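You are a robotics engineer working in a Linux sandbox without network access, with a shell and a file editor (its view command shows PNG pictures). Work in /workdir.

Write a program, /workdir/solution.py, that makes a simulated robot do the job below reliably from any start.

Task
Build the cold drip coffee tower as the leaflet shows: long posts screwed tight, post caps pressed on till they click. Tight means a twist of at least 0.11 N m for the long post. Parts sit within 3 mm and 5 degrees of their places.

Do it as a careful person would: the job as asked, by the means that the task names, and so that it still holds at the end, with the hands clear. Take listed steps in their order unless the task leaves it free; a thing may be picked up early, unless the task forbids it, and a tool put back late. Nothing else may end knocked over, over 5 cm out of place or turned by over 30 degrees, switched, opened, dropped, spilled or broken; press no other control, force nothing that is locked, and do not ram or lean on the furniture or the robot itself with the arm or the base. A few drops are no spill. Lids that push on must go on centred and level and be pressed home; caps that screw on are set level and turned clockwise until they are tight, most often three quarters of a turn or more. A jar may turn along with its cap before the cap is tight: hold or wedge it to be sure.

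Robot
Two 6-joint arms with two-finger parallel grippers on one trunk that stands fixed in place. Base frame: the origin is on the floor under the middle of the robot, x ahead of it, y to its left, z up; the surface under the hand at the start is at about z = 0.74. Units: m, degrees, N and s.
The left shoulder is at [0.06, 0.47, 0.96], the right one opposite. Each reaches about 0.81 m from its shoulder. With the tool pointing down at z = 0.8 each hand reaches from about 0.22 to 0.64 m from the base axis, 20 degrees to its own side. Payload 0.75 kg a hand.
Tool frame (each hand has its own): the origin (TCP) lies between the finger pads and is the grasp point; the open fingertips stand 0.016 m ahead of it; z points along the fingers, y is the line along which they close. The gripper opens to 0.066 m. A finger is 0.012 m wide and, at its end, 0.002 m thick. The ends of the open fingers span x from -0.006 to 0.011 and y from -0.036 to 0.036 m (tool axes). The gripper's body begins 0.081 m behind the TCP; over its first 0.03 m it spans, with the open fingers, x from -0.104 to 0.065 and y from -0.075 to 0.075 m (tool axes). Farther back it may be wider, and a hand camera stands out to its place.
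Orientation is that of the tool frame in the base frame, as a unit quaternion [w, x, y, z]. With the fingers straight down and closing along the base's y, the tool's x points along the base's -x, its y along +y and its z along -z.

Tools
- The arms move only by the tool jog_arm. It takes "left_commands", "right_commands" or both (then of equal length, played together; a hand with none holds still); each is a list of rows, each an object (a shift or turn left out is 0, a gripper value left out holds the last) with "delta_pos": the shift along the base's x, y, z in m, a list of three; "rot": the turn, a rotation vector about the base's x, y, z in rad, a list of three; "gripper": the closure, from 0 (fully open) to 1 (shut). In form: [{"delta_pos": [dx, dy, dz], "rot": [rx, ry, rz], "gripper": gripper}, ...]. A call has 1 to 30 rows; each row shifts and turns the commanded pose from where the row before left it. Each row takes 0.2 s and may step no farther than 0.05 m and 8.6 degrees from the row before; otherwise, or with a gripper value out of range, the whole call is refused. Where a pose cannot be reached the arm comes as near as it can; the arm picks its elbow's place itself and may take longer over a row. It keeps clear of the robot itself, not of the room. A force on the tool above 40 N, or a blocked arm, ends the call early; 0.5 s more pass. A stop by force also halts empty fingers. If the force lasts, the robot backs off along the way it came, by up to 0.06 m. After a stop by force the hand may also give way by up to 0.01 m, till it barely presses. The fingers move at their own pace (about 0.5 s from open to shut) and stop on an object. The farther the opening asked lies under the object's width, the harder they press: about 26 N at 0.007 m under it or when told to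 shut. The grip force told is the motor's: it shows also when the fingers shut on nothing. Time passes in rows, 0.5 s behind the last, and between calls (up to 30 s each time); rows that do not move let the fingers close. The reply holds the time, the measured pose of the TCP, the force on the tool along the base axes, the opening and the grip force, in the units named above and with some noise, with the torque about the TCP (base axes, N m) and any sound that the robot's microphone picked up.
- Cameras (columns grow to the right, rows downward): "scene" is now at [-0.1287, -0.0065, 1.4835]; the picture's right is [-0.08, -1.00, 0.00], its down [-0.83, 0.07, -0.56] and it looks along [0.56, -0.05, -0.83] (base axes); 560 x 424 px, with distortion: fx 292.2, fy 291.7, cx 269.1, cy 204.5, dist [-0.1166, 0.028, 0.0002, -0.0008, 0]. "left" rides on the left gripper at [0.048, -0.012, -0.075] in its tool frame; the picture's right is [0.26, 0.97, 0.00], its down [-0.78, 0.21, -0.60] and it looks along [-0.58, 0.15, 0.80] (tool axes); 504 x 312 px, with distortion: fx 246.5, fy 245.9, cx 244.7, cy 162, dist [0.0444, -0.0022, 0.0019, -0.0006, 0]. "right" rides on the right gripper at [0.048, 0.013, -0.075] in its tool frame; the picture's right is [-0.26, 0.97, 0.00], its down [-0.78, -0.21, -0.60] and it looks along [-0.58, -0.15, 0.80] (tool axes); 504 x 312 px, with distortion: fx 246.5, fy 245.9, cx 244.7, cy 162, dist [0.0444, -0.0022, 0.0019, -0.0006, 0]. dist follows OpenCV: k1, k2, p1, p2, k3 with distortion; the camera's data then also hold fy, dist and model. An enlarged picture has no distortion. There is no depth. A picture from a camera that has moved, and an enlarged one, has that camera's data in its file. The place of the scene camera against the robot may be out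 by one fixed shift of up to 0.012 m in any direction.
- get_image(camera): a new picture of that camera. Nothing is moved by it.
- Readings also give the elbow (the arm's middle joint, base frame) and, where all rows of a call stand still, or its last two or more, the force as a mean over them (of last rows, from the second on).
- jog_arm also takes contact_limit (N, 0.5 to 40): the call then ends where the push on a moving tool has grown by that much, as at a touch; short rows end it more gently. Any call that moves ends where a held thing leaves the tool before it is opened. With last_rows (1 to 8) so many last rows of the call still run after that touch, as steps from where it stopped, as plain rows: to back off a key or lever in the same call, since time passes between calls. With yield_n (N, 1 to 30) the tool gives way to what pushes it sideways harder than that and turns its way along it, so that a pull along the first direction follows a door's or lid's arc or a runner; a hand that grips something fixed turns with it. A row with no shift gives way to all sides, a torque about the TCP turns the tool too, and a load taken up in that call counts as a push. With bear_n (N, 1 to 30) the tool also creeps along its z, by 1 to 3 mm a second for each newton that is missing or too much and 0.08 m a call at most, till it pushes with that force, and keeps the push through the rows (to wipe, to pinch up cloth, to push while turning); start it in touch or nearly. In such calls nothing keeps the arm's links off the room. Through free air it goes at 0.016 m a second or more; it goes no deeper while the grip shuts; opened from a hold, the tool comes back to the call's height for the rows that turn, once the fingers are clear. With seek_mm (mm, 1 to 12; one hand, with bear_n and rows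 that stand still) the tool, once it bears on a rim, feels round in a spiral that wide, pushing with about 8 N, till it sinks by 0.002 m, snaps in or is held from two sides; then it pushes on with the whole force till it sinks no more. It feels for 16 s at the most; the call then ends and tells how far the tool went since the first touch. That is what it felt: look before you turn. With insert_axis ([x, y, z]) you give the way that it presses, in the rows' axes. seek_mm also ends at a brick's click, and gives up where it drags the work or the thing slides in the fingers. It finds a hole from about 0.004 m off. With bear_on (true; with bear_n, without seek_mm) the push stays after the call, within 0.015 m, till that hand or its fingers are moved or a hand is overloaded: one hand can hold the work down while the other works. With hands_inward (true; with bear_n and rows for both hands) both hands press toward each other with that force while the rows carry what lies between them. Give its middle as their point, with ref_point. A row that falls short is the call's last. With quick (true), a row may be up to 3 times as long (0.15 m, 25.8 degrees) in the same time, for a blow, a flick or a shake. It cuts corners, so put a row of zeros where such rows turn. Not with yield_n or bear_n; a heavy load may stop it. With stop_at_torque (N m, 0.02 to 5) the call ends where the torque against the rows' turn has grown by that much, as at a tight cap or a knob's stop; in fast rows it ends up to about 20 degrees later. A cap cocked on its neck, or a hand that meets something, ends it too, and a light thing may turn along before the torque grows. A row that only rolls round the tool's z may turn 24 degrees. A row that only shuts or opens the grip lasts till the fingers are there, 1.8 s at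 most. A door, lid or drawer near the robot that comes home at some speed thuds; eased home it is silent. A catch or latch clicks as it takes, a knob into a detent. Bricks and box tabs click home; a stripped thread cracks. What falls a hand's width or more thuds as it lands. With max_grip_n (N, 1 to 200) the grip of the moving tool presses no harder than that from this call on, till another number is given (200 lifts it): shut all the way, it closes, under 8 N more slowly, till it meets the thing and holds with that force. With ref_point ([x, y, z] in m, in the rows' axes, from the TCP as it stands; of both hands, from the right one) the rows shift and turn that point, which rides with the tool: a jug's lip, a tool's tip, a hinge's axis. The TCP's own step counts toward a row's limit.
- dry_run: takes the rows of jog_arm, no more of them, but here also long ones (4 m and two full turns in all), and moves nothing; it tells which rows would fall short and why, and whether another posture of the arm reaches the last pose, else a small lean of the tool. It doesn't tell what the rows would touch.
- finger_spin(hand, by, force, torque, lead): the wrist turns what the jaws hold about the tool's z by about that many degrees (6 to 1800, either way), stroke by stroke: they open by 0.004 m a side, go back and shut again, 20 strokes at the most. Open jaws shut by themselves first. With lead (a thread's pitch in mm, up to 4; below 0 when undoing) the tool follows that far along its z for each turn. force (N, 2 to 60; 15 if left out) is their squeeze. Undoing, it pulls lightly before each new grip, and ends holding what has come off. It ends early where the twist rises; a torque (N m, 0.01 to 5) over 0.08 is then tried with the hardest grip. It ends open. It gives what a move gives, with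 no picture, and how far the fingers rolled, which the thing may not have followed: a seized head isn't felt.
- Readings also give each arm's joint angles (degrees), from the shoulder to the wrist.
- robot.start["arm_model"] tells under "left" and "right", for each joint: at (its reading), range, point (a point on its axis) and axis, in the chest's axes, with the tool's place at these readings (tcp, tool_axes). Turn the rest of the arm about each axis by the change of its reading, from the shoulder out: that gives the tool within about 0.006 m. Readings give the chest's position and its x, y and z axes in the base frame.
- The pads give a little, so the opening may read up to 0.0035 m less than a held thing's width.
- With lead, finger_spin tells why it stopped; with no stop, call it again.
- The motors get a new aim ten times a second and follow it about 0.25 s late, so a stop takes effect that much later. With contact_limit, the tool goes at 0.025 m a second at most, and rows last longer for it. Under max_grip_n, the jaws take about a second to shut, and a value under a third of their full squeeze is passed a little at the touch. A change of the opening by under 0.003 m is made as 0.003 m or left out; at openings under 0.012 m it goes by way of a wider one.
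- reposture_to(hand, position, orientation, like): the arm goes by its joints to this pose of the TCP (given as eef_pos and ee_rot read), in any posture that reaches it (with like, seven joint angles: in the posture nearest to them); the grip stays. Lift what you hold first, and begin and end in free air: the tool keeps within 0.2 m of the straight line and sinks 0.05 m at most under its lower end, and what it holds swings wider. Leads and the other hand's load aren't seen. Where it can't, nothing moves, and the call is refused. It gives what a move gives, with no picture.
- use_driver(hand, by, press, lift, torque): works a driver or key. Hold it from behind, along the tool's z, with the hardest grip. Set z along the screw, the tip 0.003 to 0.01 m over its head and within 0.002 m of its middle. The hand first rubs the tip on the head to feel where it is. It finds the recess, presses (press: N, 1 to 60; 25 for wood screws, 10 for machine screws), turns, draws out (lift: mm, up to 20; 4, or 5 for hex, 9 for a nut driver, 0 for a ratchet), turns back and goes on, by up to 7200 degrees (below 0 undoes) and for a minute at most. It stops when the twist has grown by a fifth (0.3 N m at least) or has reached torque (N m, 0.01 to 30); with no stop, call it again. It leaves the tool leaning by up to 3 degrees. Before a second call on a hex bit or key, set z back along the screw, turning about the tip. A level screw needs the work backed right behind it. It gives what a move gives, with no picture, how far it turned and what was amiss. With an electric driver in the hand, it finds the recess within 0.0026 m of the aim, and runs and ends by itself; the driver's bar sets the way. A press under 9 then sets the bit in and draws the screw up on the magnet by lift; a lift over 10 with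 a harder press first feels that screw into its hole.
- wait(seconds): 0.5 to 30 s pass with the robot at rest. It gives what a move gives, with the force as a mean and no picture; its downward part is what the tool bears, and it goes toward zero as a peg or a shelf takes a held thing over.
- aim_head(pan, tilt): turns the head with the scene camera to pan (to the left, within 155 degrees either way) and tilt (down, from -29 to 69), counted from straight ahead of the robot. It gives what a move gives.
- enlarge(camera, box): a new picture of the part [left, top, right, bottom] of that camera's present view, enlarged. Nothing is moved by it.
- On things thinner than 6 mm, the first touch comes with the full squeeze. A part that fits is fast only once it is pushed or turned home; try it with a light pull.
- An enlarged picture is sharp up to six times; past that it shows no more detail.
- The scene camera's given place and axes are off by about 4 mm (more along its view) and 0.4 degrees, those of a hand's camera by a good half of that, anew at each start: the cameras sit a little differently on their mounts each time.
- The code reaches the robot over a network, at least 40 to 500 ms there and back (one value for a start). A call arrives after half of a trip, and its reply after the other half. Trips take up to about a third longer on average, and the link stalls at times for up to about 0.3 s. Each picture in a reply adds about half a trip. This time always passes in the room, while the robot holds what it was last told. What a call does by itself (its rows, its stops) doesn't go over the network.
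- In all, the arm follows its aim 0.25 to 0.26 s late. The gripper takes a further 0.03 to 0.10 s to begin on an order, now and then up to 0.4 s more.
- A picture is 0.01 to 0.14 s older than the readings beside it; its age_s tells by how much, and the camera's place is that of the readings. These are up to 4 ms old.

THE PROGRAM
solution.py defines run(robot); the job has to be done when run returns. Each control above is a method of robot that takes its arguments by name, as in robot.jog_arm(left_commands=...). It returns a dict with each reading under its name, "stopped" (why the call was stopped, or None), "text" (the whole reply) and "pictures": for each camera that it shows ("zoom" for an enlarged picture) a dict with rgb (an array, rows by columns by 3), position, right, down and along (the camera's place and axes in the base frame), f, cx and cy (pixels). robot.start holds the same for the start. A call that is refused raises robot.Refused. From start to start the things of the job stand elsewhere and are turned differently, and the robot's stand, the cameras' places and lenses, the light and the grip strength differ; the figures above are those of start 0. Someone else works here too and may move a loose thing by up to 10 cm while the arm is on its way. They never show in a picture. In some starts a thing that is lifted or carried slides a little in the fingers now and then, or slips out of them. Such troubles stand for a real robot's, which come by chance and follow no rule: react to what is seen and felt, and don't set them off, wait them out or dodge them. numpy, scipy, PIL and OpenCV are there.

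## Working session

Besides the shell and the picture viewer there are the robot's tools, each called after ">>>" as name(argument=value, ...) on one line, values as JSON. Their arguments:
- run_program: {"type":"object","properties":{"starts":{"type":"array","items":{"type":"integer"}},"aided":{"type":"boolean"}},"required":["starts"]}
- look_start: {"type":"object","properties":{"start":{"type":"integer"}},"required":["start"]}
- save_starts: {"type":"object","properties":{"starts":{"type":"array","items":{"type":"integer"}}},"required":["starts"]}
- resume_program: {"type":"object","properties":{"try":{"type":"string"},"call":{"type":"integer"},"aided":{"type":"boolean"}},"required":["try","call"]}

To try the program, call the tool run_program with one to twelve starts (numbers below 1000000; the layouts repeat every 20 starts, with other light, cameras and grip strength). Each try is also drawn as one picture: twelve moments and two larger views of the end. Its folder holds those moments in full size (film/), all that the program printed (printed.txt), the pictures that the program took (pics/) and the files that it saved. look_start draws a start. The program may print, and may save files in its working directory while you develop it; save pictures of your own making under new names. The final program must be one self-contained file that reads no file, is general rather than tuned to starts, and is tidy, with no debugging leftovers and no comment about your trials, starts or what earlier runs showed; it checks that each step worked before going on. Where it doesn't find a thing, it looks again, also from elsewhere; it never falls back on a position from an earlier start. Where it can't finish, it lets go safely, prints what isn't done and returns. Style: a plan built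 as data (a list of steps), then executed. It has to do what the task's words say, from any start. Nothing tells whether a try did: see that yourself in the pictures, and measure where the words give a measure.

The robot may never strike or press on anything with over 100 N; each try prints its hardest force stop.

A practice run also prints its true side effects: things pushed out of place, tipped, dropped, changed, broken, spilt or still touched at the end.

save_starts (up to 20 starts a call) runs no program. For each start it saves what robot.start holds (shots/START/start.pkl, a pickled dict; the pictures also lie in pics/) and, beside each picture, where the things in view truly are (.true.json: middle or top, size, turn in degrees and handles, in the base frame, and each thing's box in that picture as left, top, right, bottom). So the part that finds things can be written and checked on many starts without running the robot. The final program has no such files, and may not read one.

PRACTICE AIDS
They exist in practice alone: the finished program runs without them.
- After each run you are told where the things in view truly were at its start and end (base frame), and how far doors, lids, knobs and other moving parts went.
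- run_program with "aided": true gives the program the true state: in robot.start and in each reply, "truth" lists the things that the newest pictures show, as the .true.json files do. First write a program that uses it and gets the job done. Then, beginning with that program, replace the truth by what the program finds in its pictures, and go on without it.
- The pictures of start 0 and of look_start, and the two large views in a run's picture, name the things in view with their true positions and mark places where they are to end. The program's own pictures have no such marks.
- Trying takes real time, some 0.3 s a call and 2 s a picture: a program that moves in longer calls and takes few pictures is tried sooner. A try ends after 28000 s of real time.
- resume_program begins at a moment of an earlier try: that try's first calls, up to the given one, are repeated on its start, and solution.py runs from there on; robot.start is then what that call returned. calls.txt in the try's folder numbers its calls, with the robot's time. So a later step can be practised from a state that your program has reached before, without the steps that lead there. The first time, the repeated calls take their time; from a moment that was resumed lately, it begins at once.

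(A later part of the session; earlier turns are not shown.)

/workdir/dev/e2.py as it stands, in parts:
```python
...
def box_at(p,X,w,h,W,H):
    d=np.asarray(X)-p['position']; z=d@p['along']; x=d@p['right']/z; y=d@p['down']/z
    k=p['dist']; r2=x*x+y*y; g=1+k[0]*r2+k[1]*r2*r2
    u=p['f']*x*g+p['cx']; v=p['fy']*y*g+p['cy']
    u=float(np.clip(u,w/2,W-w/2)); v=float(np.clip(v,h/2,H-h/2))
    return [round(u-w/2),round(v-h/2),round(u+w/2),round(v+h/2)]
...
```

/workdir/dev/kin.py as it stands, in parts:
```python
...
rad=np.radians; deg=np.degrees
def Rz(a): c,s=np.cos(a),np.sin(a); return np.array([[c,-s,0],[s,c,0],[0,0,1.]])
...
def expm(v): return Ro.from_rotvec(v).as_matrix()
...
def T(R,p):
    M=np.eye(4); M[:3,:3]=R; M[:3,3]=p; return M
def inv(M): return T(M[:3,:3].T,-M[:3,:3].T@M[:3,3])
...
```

>>> run_program(starts=[0], aided=true)

```text
start 0: the program ran to its end; ended at 213 s after 152 calls; force stops 0; side effects: none; picture: runs/005_start0/film.png
truly, at the start (base frame, m): drip tower base middle [0.418, -0.008, 0.765], turned -91.0 degrees; small carafe middle [0.274, 0.172, 0.781], turned -13.0 degrees; short post middle [0.465, -0.179, 0.794], turned -91.0 degrees; tower shelf middle [0.406, 0.37, 0.753], turned 125.0 degrees; short post middle [0.464, -0.239, 0.794], turned -91.0 degrees; tower shelf middle [0.332, -0.369, 0.754], turned -39.0 degrees; filter cup middle [0.372, 0.233, 0.776], turned -91.0 degrees; stem filter middle [0.255, 0.281, 0.779], turned 75.0 degrees; water cup middle [0.39, -0.161, 0.784], turned -20.0 degrees; wooden lid middle [0.329, -0.251, 0.762], turned -91.0 degrees; long post middle [0.471, 0.161, 0.806], turned -91.0 degrees; post cap middle [0.506, -0.016, 0.757], turned 38.0 degrees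; long post middle [0.472, 0.221, 0.806], turned -91.0 degrees; post cap middle [0.289, 0.1, 0.757], turned -165.0 degrees; grey drying mat middle [0.373, -0.007, 0.749], turned -91.0 degrees; coffee tower leaflet middle [0.634, 0.022, 0.873], turned -90.0 degrees
truly, at the end (base frame, m): drip tower base middle [0.418, -0.008, 0.765], turned -91.0 degrees; small carafe middle [0.274, 0.172, 0.781], turned -13.0 degrees; short post middle [0.465, -0.179, 0.794], turned -91.0 degrees; tower shelf middle [0.406, 0.37, 0.753], turned 125.0 degrees; short post middle [0.464, -0.239, 0.794], turned -91.0 degrees; tower shelf middle [0.332, -0.369, 0.754], turned -39.0 degrees; filter cup middle [0.372, 0.233, 0.776], turned -91.0 degrees; stem filter middle [0.255, 0.281, 0.779], turned 75.0 degrees; water cup middle [0.39, -0.161, 0.784], turned -20.0 degrees; wooden lid middle [0.329, -0.251, 0.762], turned -91.0 degrees; long post middle [0.471, 0.161, 0.806], turned -91.0 degrees; post cap middle [0.506, -0.016, 0.757], turned 38.0 degrees; long post middle [0.472, 0.221, 0.806], turned -91.0 degrees; post cap middle [0.289, 0.1, 0.757], turned -165.0 degrees; grey drying mat middle [0.373, -0.007, 0.749], turned -91.0 degrees; coffee tower leaflet middle [0.634, 0.022, 0.873], turned -90.0 degrees
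skip drip tower base [0.435  0.0024 0.918 ]
skip short post [ 0.4836 -0.1717  0.957 ]
skip long post [0.4895 0.1535 0.969 ]
```

```bash
cd /workdir; cat > dev/sheet.py <<'E'
import cv2,numpy as np
def sheet(I,cols,path,tags=None):
    H=max(i.shape[0] for i in I); W=max(i.shape[1] for i in I)
    J=[cv2.copyMakeBorder(np.ascontiguousarray(i[:,:,::-1]),0,H-i.shape[0],0,W-i.shape[1],0) for i in I]
    if tags is not None:
        for j,t in zip(J,tags): cv2.putText(j,str(t),(3,14),0,.45,(0,255,255),1,cv2.LINE_AA)
    while len(J)%cols: J.append(np.zeros_like(J[0]))
    cv2.imwrite(path,np.vstack([np.hstack(J[i:i+cols]) for i in range(0,len(J),cols)]))
E
python -c "
import pickle,sys; sys.path.insert(0,'dev')
from sheet import *
d=pickle.load(open('runs/005_start0/data.pkl','rb')); P=d['pics']
for i,p in enumerate(P): print(i,p['cam'],p['tag'],p['f'],p['r']['left_finger_gap'],p['r']['right_finger_gap'])
s=lambda ix,c,n: sheet([P[i]['rgb'] for i in ix],c,'pics/%s.png'%n,ix)
s([0,1,2,5,6,7,8,9,10],3,'a'); s(range(14,23),3,'b'); s(range(32,len(P)-4),4,'c'); s(range(len(P)-4,len(P)),2,'d')
"
```

```text
0 scene drip tower base 1737.8 0.066 0.066
1 scene small carafe 1707.8 0.066 0.066
2 scene short post 1719.3 0.066 0.066
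3 scene tower shelf 1644.6 0.066 0.066
4 scene short post 1707.8 0.066 0.066
5 scene tower shelf 1684.9 0.066 0.066
6 scene filter cup 1701.1 0.066 0.066
7 scene stem filter 1663.7 0.066 0.066
8 scene water cup 1728.5 0.066 0.066
9 scene wooden lid 1714.7 0.066 0.066
10 scene long post 1707.8 0.066 0.066
11 scene post cap 1728.5 0.066 0.066
12 scene long post 1696.6 0.066 0.066
13 scene post cap 1721.5 0.066 0.066
14 left finger 250.9 0.066 0.066
15 left fingerz 743.2 0.066 0.066
16 left finger 250.9 0.0561 0.066
17 left finger 250.9 0.046 0.066
18 left finger 250.9 0.033 0.066
19 left finger 250.9 0.02 0.066
20 left finger 250.9 0.0099 0.066
21 left finger 250.9 0.0 0.066
22 left fingerz 743.2 0.0 0.066
23 right finger 250.9 0.066 0.066
24 right fingerz 743.2 0.066 0.066
25 right finger 250.9 0.066 0.0561
26 right finger 250.9 0.066 0.046
27 right finger 250.9 0.066 0.033
28 right finger 250.9 0.066 0.02
29 right finger 250.9 0.066 0.0099
30 right finger 250.9 0.066 0.0
31 right fingerz 743.2 0.066 0.0
32 right drip tower base 382.1 0.066 0.066
33 left small carafe 625.9 0.066 0.066
34 left small carafe 625.9 0.066 0.066
35 right short post 625.6 0.066 0.066
36 left tower shelf 382.1 0.066 0.066
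37 left tower shelf 382.1 0.066 0.066
38 left filter cup 625.9 0.066 0.066
39 left filter cup 625.9 0.066 0.066
40 left stem filter 625.9 0.066 0.066
41 left stem filter 625.9 0.066 0.066
42 right water cup 625.6 0.066 0.066
43 right water cup 625.6 0.066 0.066
44 right wooden lid 958.6 0.066 0.066
45 right wooden lid 959.3 0.066 0.066
46 left long post 625.9 0.066 0.066
47 left post cap 959.3 0.066 0.066
48 left post cap 959.3 0.066 0.066
49 right other 250.9 0.066 0.066
50 scene other 820.7 0.066 0.066
51 right other 250.9 0.066 0.066
52 scene other 820.7 0.066 0.066
```

View /workdir/pics/a.png

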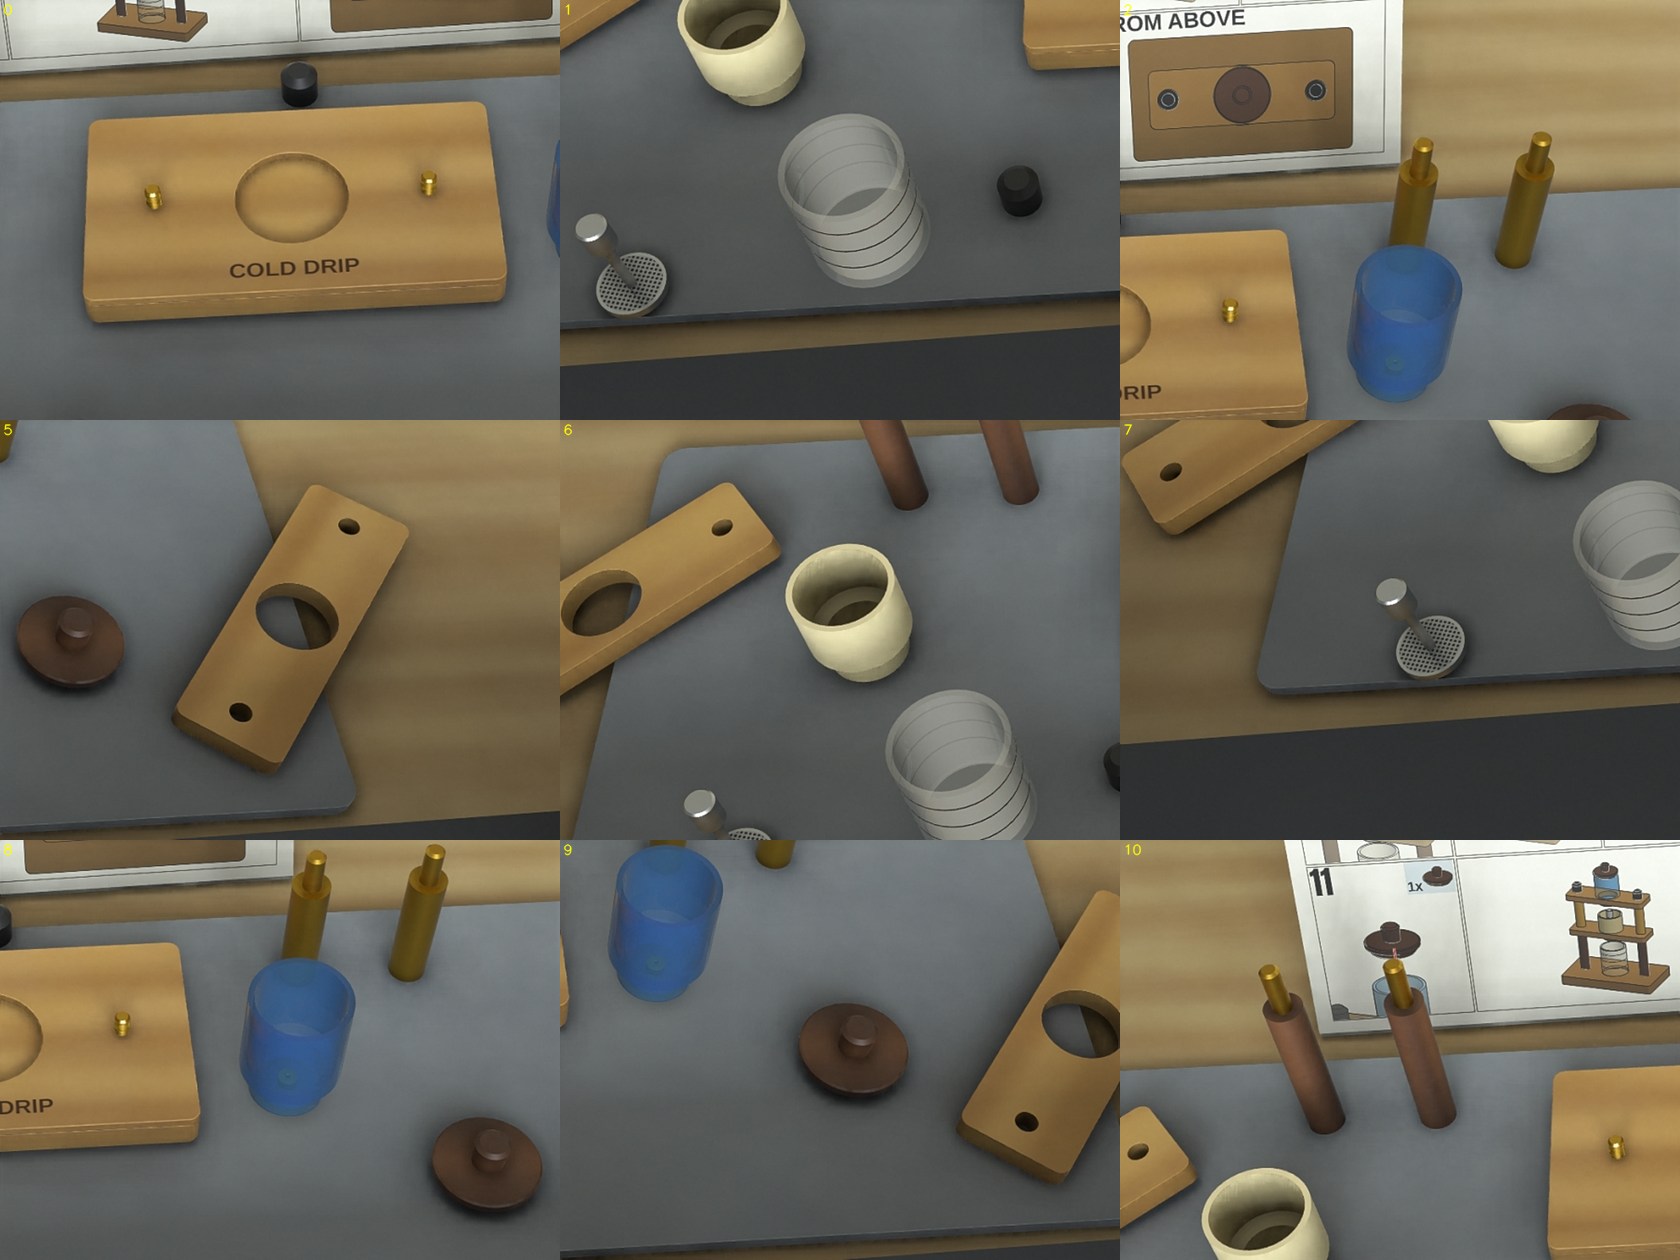

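View /workdir/pics/b.png

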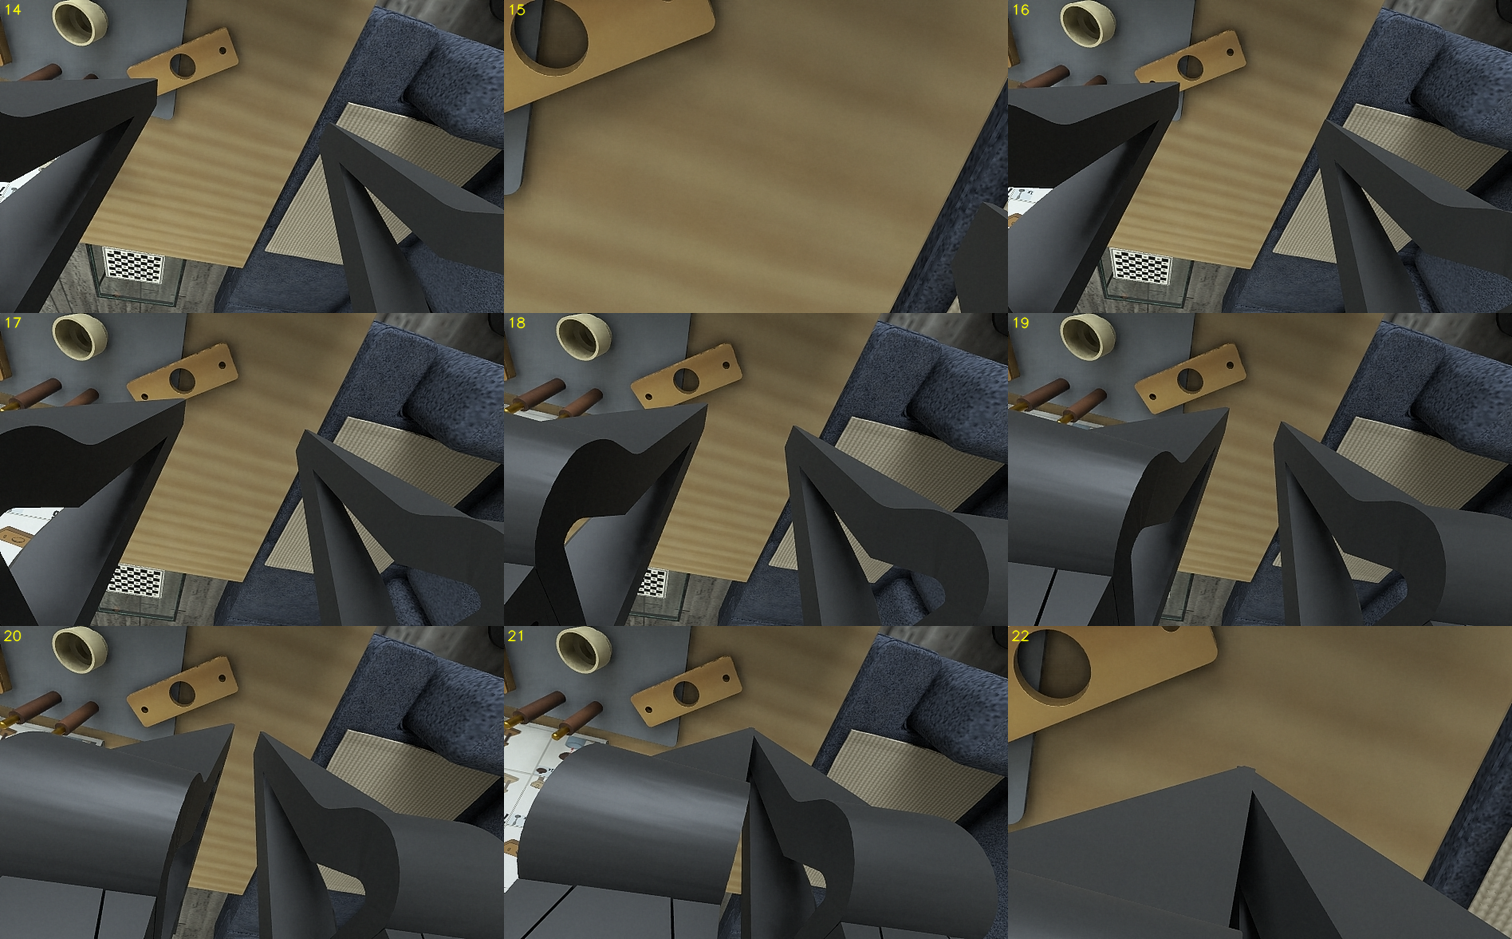

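View /workdir/pics/c.png

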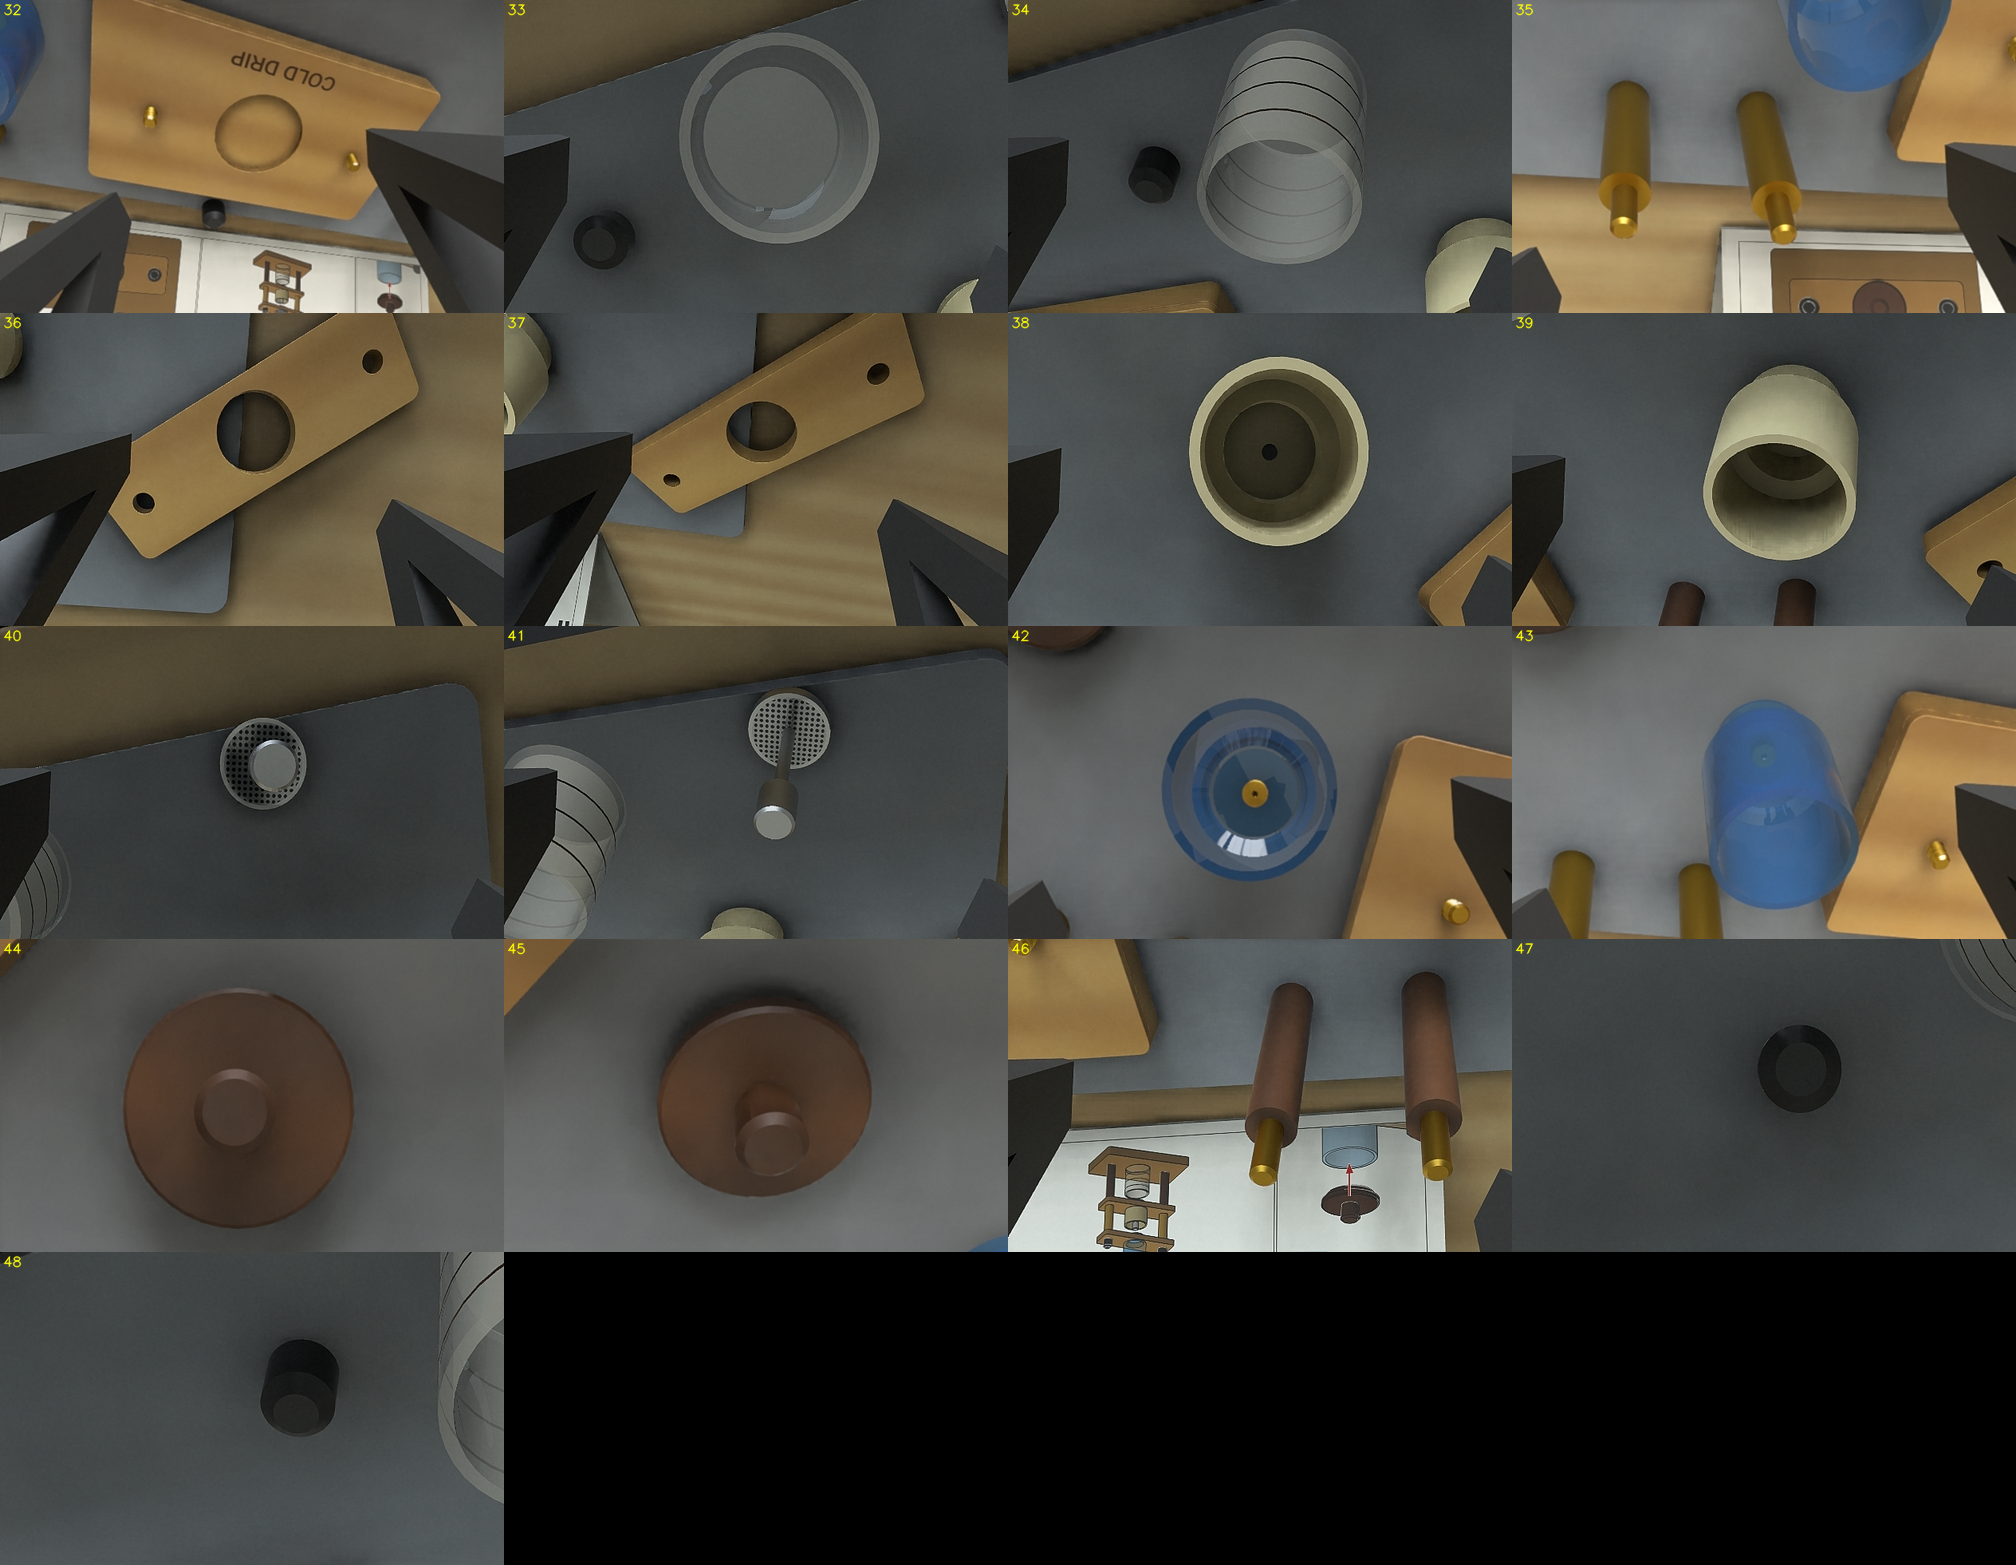

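View /workdir/pics/d.png

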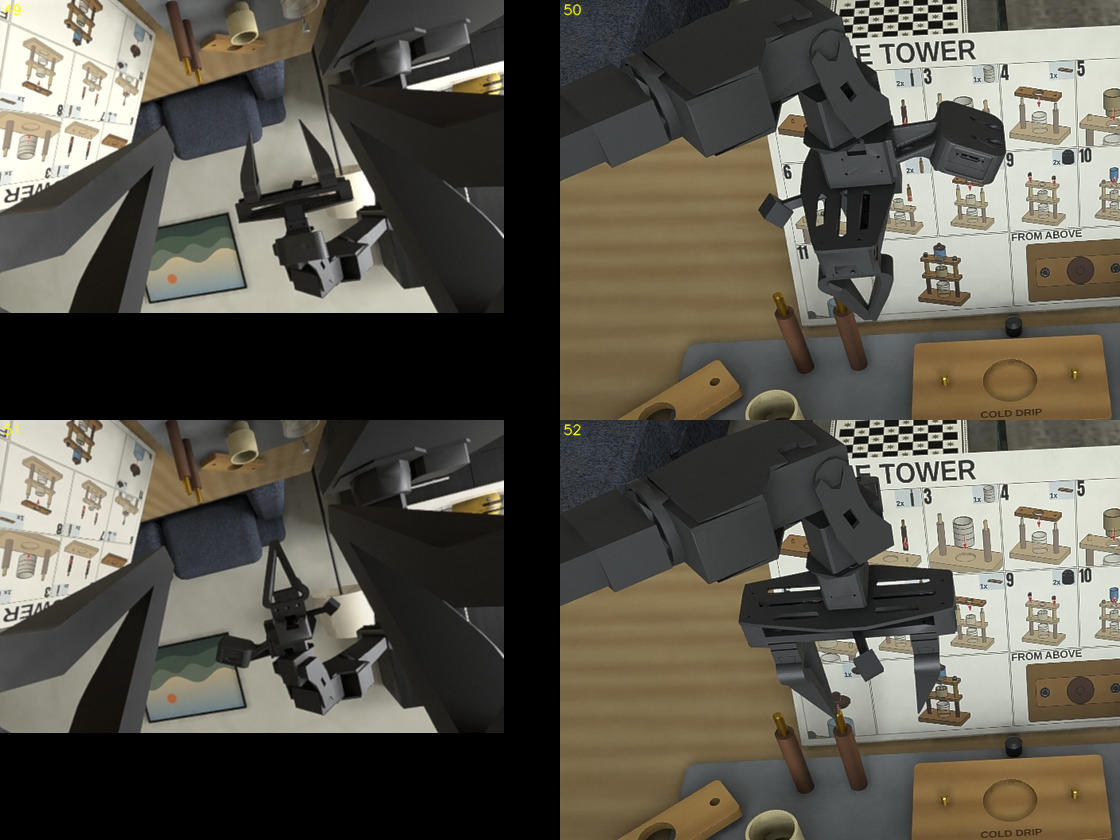

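```bash
cd /workdir; cat > dev/vis0.py <<'E'
import cv2, numpy as np
from kin import *
def rev(sides,rings,solid): return dict(sides=sides,rings=rings,solid=solid)
def shapes(d):
    g=lambda k:d[k]
    S={}
    for n,k in(('long post','lp'),('short post','sp')):
        r,b,p,H,c=g(k+'r'),g(k+'b'),g(k+'p'),g(k+'H'),g(k+'c')
        S[n]=rev([(0,r,0,b),(0,p,b,H-c)],[(0,r,0),(0,r,b),(0,p,H-c),(0,p-c,H)],[(0,0,r,0,b),(0,0,p,b,H-c)])
    S['post cap']=rev([(0,10,0,g('cb'))],[(0,10,0),(0,10,g('cb')),(0,g('ct'),19)],[(0,0,10,0,g('cb')),(0,0,g('ct'),0,19)])
    S['small carafe']=rev([(0,28,0,66)],[(0,28,0),(0,28,66),(0,g('ki'),66)],[(0,g('ki'),28,0,66),(0,0,28,0,4)])
    for n,k,H in(('filter cup','f',56),('water cup','w',72)):
        r,z,i=g(k+'r'),g(k+'z'),g(k+'i')
        S[n]=rev([(0,r,0,z),(0,26,z,H)],[(0,r,0),(0,26,z),(0,26,H),(0,i,H)],[(0,i,26,z,H),(0,0,r,0,z),(0,0,26,z,z+2)])
    S['filter cup']['rings']+=[(0,g('fi2'),g('fz2')),(0,g('fi'),g('fz2'))]
    S['wooden lid']=rev([(0,g('lk'),g('lz3'),28-g('lc'))],[(0,27,g('lz1')),(0,27,g('lz2')),(0,g('lk'),28-g('lc')),(0,g('lk')-g('lc'),28)],[(0,0,27,g('lz1'),g('lz2')),(0,0,g('lk'),0,28-g('lc'))])
    S['stem filter']=rev([(0,g('ss'),g('sd'),g('sz')),(0,g('sk'),g('sz'),62-g('sc'))],[(0,16,0),(0,16,g('sd')),(0,g('sk'),g('sz')),(0,g('sk'),62-g('sc')),(0,g('sk')-g('sc'),62)],[(0,0,16,0,g('sd')),(0,0,g('ss'),0,g('sz')),(0,0,g('sk'),g('sz'),62-g('sc'))])
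    x=g('hx')
    S['tower shelf']=dict(sides=[],rings=[(c,r,z) for c,r in((0,g('hR')),(x,g('hr')),(-x,g('hr'))) for z in(0,12)],solid=[],slab=(88,28,g('hc'),12),holes=[(0,g('hR'),0),(x,g('hr'),0),(-x,g('hr'),0)])
    x=g('bx');t=g('bt')
    S['drip tower base']=dict(sides=[(c,g('bs'),t,33) for c in(x,-x)],rings=[(0,g('bR'),t)]+[(c,g('bs'),z) for c in(x,-x) for z in(t,33)],solid=[(c,0,g('bs'),t,33) for c in(x,-x)],slab=(105,58,g('bc'),t),holes=[(0,g('bR'),t-5)])
    return S
DIM=dict(lpr=10,lpb=92,lpp=4.6,lpH=117,lpc=1.3,spr=10,spb=72,spp=4.6,spH=92,spc=1.3,cb=15,ct=6,ki=25,fr=20,fz=16,fi=23,wr=20,wz=16,wi=23,fi2=17,fz2=19,lk=8,lz1=6,lz2=10,lz3=14,lc=1.5,ss=2.5,sd=4,sz=46,sk=7,sc=1,hx=70,hR=21,hr=5.2,hc=6,bx=70,bt=20,bs=4,bR=29,bc=8)
def outline(S,c):
    """points, tangents (mm, part frame) seen from c (mm)"""
    P=[];Tn=[]
    for x,r,z in S['rings']:
        n=48 if r>12 else 24 if r>5.9 else 12
        a=(np.arange(n)+.5)*2*np.pi/n
        P.append(np.c_[x+r*np.cos(a),r*np.sin(a),np.full(n,z)]); Tn.append(np.c_[-np.sin(a),np.cos(a),0*a])
    for x,r,z0,z1 in S['sides']:
        D=np.hypot(c[0]-x,c[1]); a0=np.arctan2(c[1],c[0]-x); b=np.arccos(min(r/D,1))
        z=z0+(z1-z0)*(np.arange(12)+.5)/12
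        for a in(a0+b,a0-b):
            P.append(np.c_[np.full(12,x+r*np.cos(a)),np.full(12,r*np.sin(a)),z]); Tn.append(np.tile([0,0,1.],(12,1)))
    if 'slab' in S:
        a,b,k,t=S['slab']
        for z in(0,t):
            for s in(1,-1):
                u=np.linspace(-1,1,30)*(a-9); P.append(np.c_[u,0*u+s*b,0*u+z]); Tn.append(np.tile([1.,0,0],(30,1)))
                u=np.linspace(-1,1,14)*(b-9); P.append(np.c_[0*u+s*a,u,0*u+z]); Tn.append(np.tile([0,1.,0],(14,1)))
                for s2 in(1,-1):
                    w=np.array([.4,.785,1.17]); P.append(np.c_[s*(a-k+k*np.cos(w)),s2*(b-k+k*np.sin(w)),0*w+z]); Tn.append(np.c_[-s*np.sin(w),s2*np.cos(w),0*w])
    return np.vstack(P),np.vstack(Tn)
def hidden(S,P,c,e=.25):
    D=c-P; dz=np.where(abs(D[:,2])<1e-6,1e-6,D[:,2]); out=np.zeros(len(P),bool)
    def span(z0,z1):
        a=(z0+e-P[:,2])/dz; b=(z1-e-P[:,2])/dz
        return np.maximum(np.minimum(a,b),0),np.minimum(np.maximum(a,b),1)
    def rho(x,t): return np.hypot(P[:,0]+t*D[:,0]-x,P[:,1]+t*D[:,1])
    for x,ri,ro,z0,z1 in S['solid']:
        t0,t1=span(z0,z1); tm=-((P[:,0]-x)*D[:,0]+P[:,1]*D[:,1])/(D[:,0]**2+D[:,1]**2+1e-9)
        out|=(t1>t0)&(rho(x,np.minimum(np.maximum(tm,t0),t1))<ro-e)&(np.maximum(rho(x,t0),rho(x,t1))>ri+e)
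    if 'slab' in S:
        a,b,k,t=S['slab']; t0,t1=span(0,t); h=np.zeros(len(P),bool)
        for u in np.linspace(0,1,7):
            Q=P+(t0+(t1-t0)*u)[:,None]*D
            ins=np.hypot(np.maximum(abs(Q[:,0])-a+k,0),np.maximum(abs(Q[:,1])-b+k,0))<k-e
            for x,r,z in S['holes']: ins&=~((np.hypot(Q[:,0]-x,Q[:,1])<r+e)&(Q[:,2]>z))
            h|=ins
        out|=h&(t1>t0)
    return out
class View:
    def __init__(s,p):
        s.p=p; s.rgb=p['rgb']; s.f=p['f']; s.c=np.array([p['cx'],p['cy']])
        R=np.array([p['right'],p['down'],p['along']]).T; u,_,v=np.linalg.svd(R); s.T=T(u@v,p['position'])
        s.F=cv2.GaussianBlur(np.sqrt(s.rgb.astype(np.float32)+4),(0,0),.7); s.mask=None
    def px(s,Pc): return s.f*Pc[:,:2]/Pc[:,2:]+s.c
    def ok(s,u):
        H,W=s.rgb.shape[:2]; k=(u[:,0]>2)&(u[:,0]<W-3)&(u[:,1]>2)&(u[:,1]<H-3)
        if s.mask is not None: k&=~s.mask[np.clip(u[:,1].astype(int),0,H-1),np.clip(u[:,0].astype(int),0,W-1)]
        return k
def model_px(v,S,M):
    """M: part -> camera"""
    c=inv(M)[:3,3]*1000; P,Tn=outline(S,c)
    Pc=P/1000@M[:3,:3].T+M[:3,3]; u=v.px(Pc); t=v.px(Pc+Tn@M[:3,:3].T*1e-4)-u
    t/=np.linalg.norm(t,axis=1,keepdims=True)+1e-12
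    return u,np.c_[-t[:,1],t[:,0]],~hidden(S,P,c)&v.ok(u)&(Pc[:,2]>.01)
def search(v,u,n,W):
    s=np.arange(-W-1,W+1.01,.5); t=np.c_[n[:,1],-n[:,0]]; pr=0
    for k in(-1.5,0,1.5):
        X=(u+k*t)[:,None]+s[None,:,None]*n[:,None]
        pr=pr+cv2.remap(v.F,X[...,0].astype(np.float32),X[...,1].astype(np.float32),cv2.INTER_LINEAR,borderMode=cv2.BORDER_REPLICATE)/3
    g=np.linalg.norm(pr[:,2:]-pr[:,:-2],axis=2); s=s[1:-1]
    pk=(g[:,1:-1]>=g[:,2:])&(g[:,1:-1]>g[:,:-2])
    sc=np.where(pk,np.minimum(g[:,1:-1],.6)*np.exp(-.5*(s[1:-1]/(W*.6))**2),0)
    i=sc.argmax(1)+1; r=np.arange(len(u)); a,b,c=g[r,i-1],g[r,i],g[r,i+1]
    off=s[i]+.25*(a-c)/np.minimum(a-2*b+c,-1e-6)
    return off,np.where(sc.max(1)>0,np.clip((b-.05)/.25,0,1),0)
def shift(v,u,n,W):
    gx=cv2.Sobel(v.F,cv2.CV_32F,1,0)/8; gy=cv2.Sobel(v.F,cv2.CV_32F,0,1)/8
    H_,W_=gx.shape[:2]; acc=np.zeros((2*W+1,2*W+1),np.float32)
    b=np.round(np.arctan2(n[:,1],n[:,0])/np.pi*8).astype(int)%8
    for k in np.unique(b):
        g=np.minimum(np.linalg.norm(gx*np.cos(k*np.pi/8)+gy*np.sin(k*np.pi/8),axis=2),.4).astype(np.float32)
        g=cv2.copyMakeBorder(cv2.GaussianBlur(g,(0,0),1.5)-cv2.GaussianBlur(g,(0,0),5),W,W,W,W,0)
        for x,y in np.round(u[b==k]).astype(int): acc+=g[y:y+2*W+1,x:x+2*W+1]
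    y,x=np.unravel_index(acc.argmax(),acc.shape); return np.array([x-W,y-W])
def draw(v,items,scale=2):
    im=cv2.resize(v.rgb,None,fx=scale,fy=scale,interpolation=cv2.INTER_CUBIC)
    for S,M in items:
        u,n,k=model_px(v,S,M)
        for x,y in u[k]: cv2.circle(im,(int(((x+.5)*scale-.5)*16),int(((y+.5)*scale-.5)*16)),14,(255,0,255),-1,cv2.LINE_AA,4)
    return im
def true_pose(t):
    R=Rz(rad(t['yaw'])); return T(R,np.array(t['centre'])-[0,0,t['size'][2]/2])
E
cat > dev/dims.py <<'E'
import sys; sys.path.insert(0,'dev')
from vis0 import *; from sheet import sheet
d=pickle.load(open('runs/005_start0/data.pkl','rb')); P=d['pics']; TR=d['start']['truth']
KEYS={'long post':'lpb lpp lpc','short post':'spb spp spc','post cap':'cb ct','small carafe':'ki','filter cup':'fr fz fi fi2 fz2','water cup':'wr wz wi','wooden lid':'lk lz1 lz2 lc','stem filter':'ss sd sz sk sc','tower shelf':'hx hR hr hc','drip tower base':'bx bt bs bR bc'}
USE={'long post':[(10,10),(12,12),(46,10),(46,12)],'short post':[(2,4),(4,4),(35,2),(35,4)],'post cap':[(11,11),(13,13),(47,13),(48,13)],'small carafe':[(1,1),(33,1),(34,1)],'filter cup':[(6,6),(38,6),(39,6)],'water cup':[(8,8),(42,8),(43,8)],'wooden lid':[(9,9),(44,9),(45,9)],'stem filter':[(7,7),(40,7),(41,7)],'tower shelf':[(5,5),(36,3),(37,3)],'drip tower base':[(0,0),(32,0)]}
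ims=[];tags=[]
for name in sys.argv[1:] or KEYS:
    keys=KEYS[name].split(); V=[View(P[i]) for i,_ in USE[name]]
    M=[inv(v.T)@true_pose(TR[j]) for v,(_,j) in zip(V,USE[name])]
    D=dict(DIM); nv=len(V)
    for k,v in enumerate(V):
        for W in(90 if v.p['cam']!='scene' else 40,15):
            u,n,ok=model_px(v,shapes(D)[name],M[k]); s=shift(v,u[ok],n[ok],W); c=M[k][:3,3]; c2=c+np.r_[s/v.f*c[2],0]
            M[k]=T(expm(np.cross(c,c2)/c.dot(c)),[0,0,0])@M[k]
    M0=[m.copy() for m in M]; x=np.zeros(6*nv+len(keys))
    def unpack(x):
        return shapes({**DIM,**{k:DIM[k]+a for k,a in zip(keys,x[6*nv:])}})[name],[T(expm(x[6*k:6*k+3]/100)@M0[k][:3,:3],M0[k][:3,3]+x[6*k+3:6*k+6]/1000) for k in range(nv)]
    sig=np.r_[np.concatenate([[.6]*3+[10]*3 if v.p['cam']=='scene' else [4]*3+[20]*3 for v in V]),[3]*len(keys)]
    for W in(12,10,8,8,6,6,5,4,4,3,3,3,2,2,2):
        S,Ms=unpack(x); obs=[]
        for v,m in zip(V,Ms):
            u,n,ok=model_px(v,S,m); off,w=search(v,u,n,W); w=w*ok/(1+(off/(W*.4))**2); obs.append((u+n*off[:,None],n,np.sqrt(w)))
        def res(x):
            S,Ms=unpack(x); return np.concatenate([((model_px(v,S,m)[0]-o)*n).sum(1)*w/.7 for v,m,(o,n,w) in zip(V,Ms,obs)]+[x/sig])
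        r=res(x); J=np.array([(res(x+e*1e-3)-r)/1e-3 for e in np.eye(len(x))]).T; x=x-np.linalg.lstsq(J,r,rcond=None)[0]
    sd=np.sqrt(np.diag(np.linalg.inv(J.T@J)))
    print(name,{k:'%.2f+-%.2f'%(DIM[k]+a,s) for k,a,s in zip(keys,x[6*nv:],sd[6*nv:])})
    S,Ms=unpack(x)
    for v,m,(i,j) in zip(V,Ms,USE[name]):
        u,n,ok=model_px(v,S,m); im=draw(v,[(S,m)]); lo=np.maximum(u[ok].min(0)*2-15,0).astype(int); hi=(u[ok].max(0)*2+15).astype(int)
        im=im[lo[1]:hi[1],lo[0]:hi[0]]; k=400/max(im.shape); ims.append(cv2.resize(im,None,fx=k,fy=k,interpolation=cv2.INTER_AREA)); tags.append(i)
        Wd=v.T@m; print('    ',i,v.p['cam'],'pos err',np.round((Wd[:3,3]-true_pose(TR[j])[:3,3])*1000,1),'tilt',np.round(deg(Wd[:2,2]),1))
sheet(ims[:16],4,'pics/a.png',tags); 
if len(ims)>16: sheet(ims[16:],4,'pics/b.png',tags[16:])
E
python dev/dims.py
```

```text
long post {'lpb': '90.05+-0.09', 'lpp': '4.91+-0.03', 'lpc': '1.50+-0.05'}
     10 scene pos err [ 1.8 -5.8  4.3] tilt [0.2 0.3]
     12 scene pos err [ 1.5 -5.7  4.8] tilt [0.2 0.3]
     46 left pos err [-5.8 10.2 -2.7] tilt [ 1.3 -1.2]
     46 left pos err [-6.2 10.3 -1.2] tilt [ 1.3 -1.2]
short post {'spb': '69.79+-0.10', 'spp': '4.93+-0.03', 'spc': '1.47+-0.06'}
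     2 scene pos err [-0.1 -8.5  5.2] tilt [0.3 0.1]
     4 scene pos err [ 0.1 -8.5  5. ] tilt [0.2 0.2]
     35 right pos err [ 7.7  2.2 -0.8] tilt [-0.9  1. ]
     35 right pos err [8.2 1.4 0.1] tilt [-0.9  0.8]
post cap {'cb': '14.96+-0.10', 'ct': '6.01+-0.03'}
     11 scene pos err [ 8.7 -8.  -3.8] tilt [-0.1  0.3]
     13 scene pos err [ 1.9 -4.9  2.1] tilt [-0.1  0.2]
     47 left pos err [-2.8 10.   6.4] tilt [ 0.5 -1.5]
     48 left pos err [ 0.4 13.8 -2.1] tilt [ 0.4 -1.7]
small carafe {'ki': '24.94+-0.03'}
     1 scene pos err [ 0.2 -5.6  5.9] tilt [-0.4 -0. ]
     33 left pos err [-3.3  7.9  6.2] tilt [ 1. -1.]
     34 left pos err [ 0.1 12.4 -2. ] tilt [ 0.2 -1.4]
filter cup {'fr': '19.52+-0.11', 'fz': '19.60+-0.18', 'fi': '22.92+-0.03', 'fi2': '14.88+-0.05', 'fz2': '23.62+-0.15'}
     6 scene pos err [-0.3 -6.1  7. ] tilt [-0.1  0.1]
     38 left pos err [-5.   5.4  6.3] tilt [ 1.5 -0.7]
     39 left pos err [-4.3  9.7 -2.1] tilt [ 1.  -1.2]
water cup {'wr': '19.52+-0.14', 'wz': '18.80+-0.31', 'wi': '23.01+-0.03'}
     8 scene pos err [-1.8 -7.4  8.1] tilt [-0.2  0.2]
     42 right pos err [ 4.9 -1.7 -2.6] tilt [-1.2  0.5]
     43 right pos err [5.  3.2 2.1] tilt [-1.6  0.4]
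wooden lid {'lk': '8.65+-0.03', 'lz1': '10.53+-0.12', 'lz2': '10.53+-0.12', 'lc': '1.56+-0.05'}
     9 scene pos err [-2.9 -7.5  8.3] tilt [-0.   0.4]
     44 right pos err [ 5.3 -3.8 -0.9] tilt [-7.1  2.2]
     45 right pos err [4.  3.2 2.6] tilt [-1.5  0.5]
stem filter {'ss': '3.26+-0.06', 'sd': '4.14+-0.15', 'sz': '45.79+-0.15', 'sk': '7.29+-0.03', 'sc': '1.04+-0.04'}
     7 scene pos err [ 10.6   2.1 -13.5] tilt [0.3 1. ]
     40 left pos err [-4.4  8.1 -2.4] tilt [ 0.8 -1.8]
     41 left pos err [ 1.4 10.7 -8.3] tilt [ 1.9 -1.9]
tower shelf {'hx': '70.06+-0.07', 'hR': '20.73+-0.03', 'hr': '5.50+-0.04', 'hc': '6.39+-0.25'}
     5 scene pos err [-3.7 -7.1 10.2] tilt [0.1 0.2]
     36 left pos err [-6.1  0.7  6.6] tilt [1.2 4.4]
     37 left pos err [-7.5  3.2 -2.2] tilt [1.3 4.1]
drip tower base {'bx': '70.06+-0.05', 'bt': '18.84+-0.12', 'bs': '3.92+-0.04', 'bR': '29.01+-0.05', 'bc': '6.59+-0.27'}
     0 scene pos err [-2.3 -6.7 11.2] tilt [-0.1  0.3]
     32 right pos err [3.5 4.5 5.3] tilt [-1.8  0.3]
```

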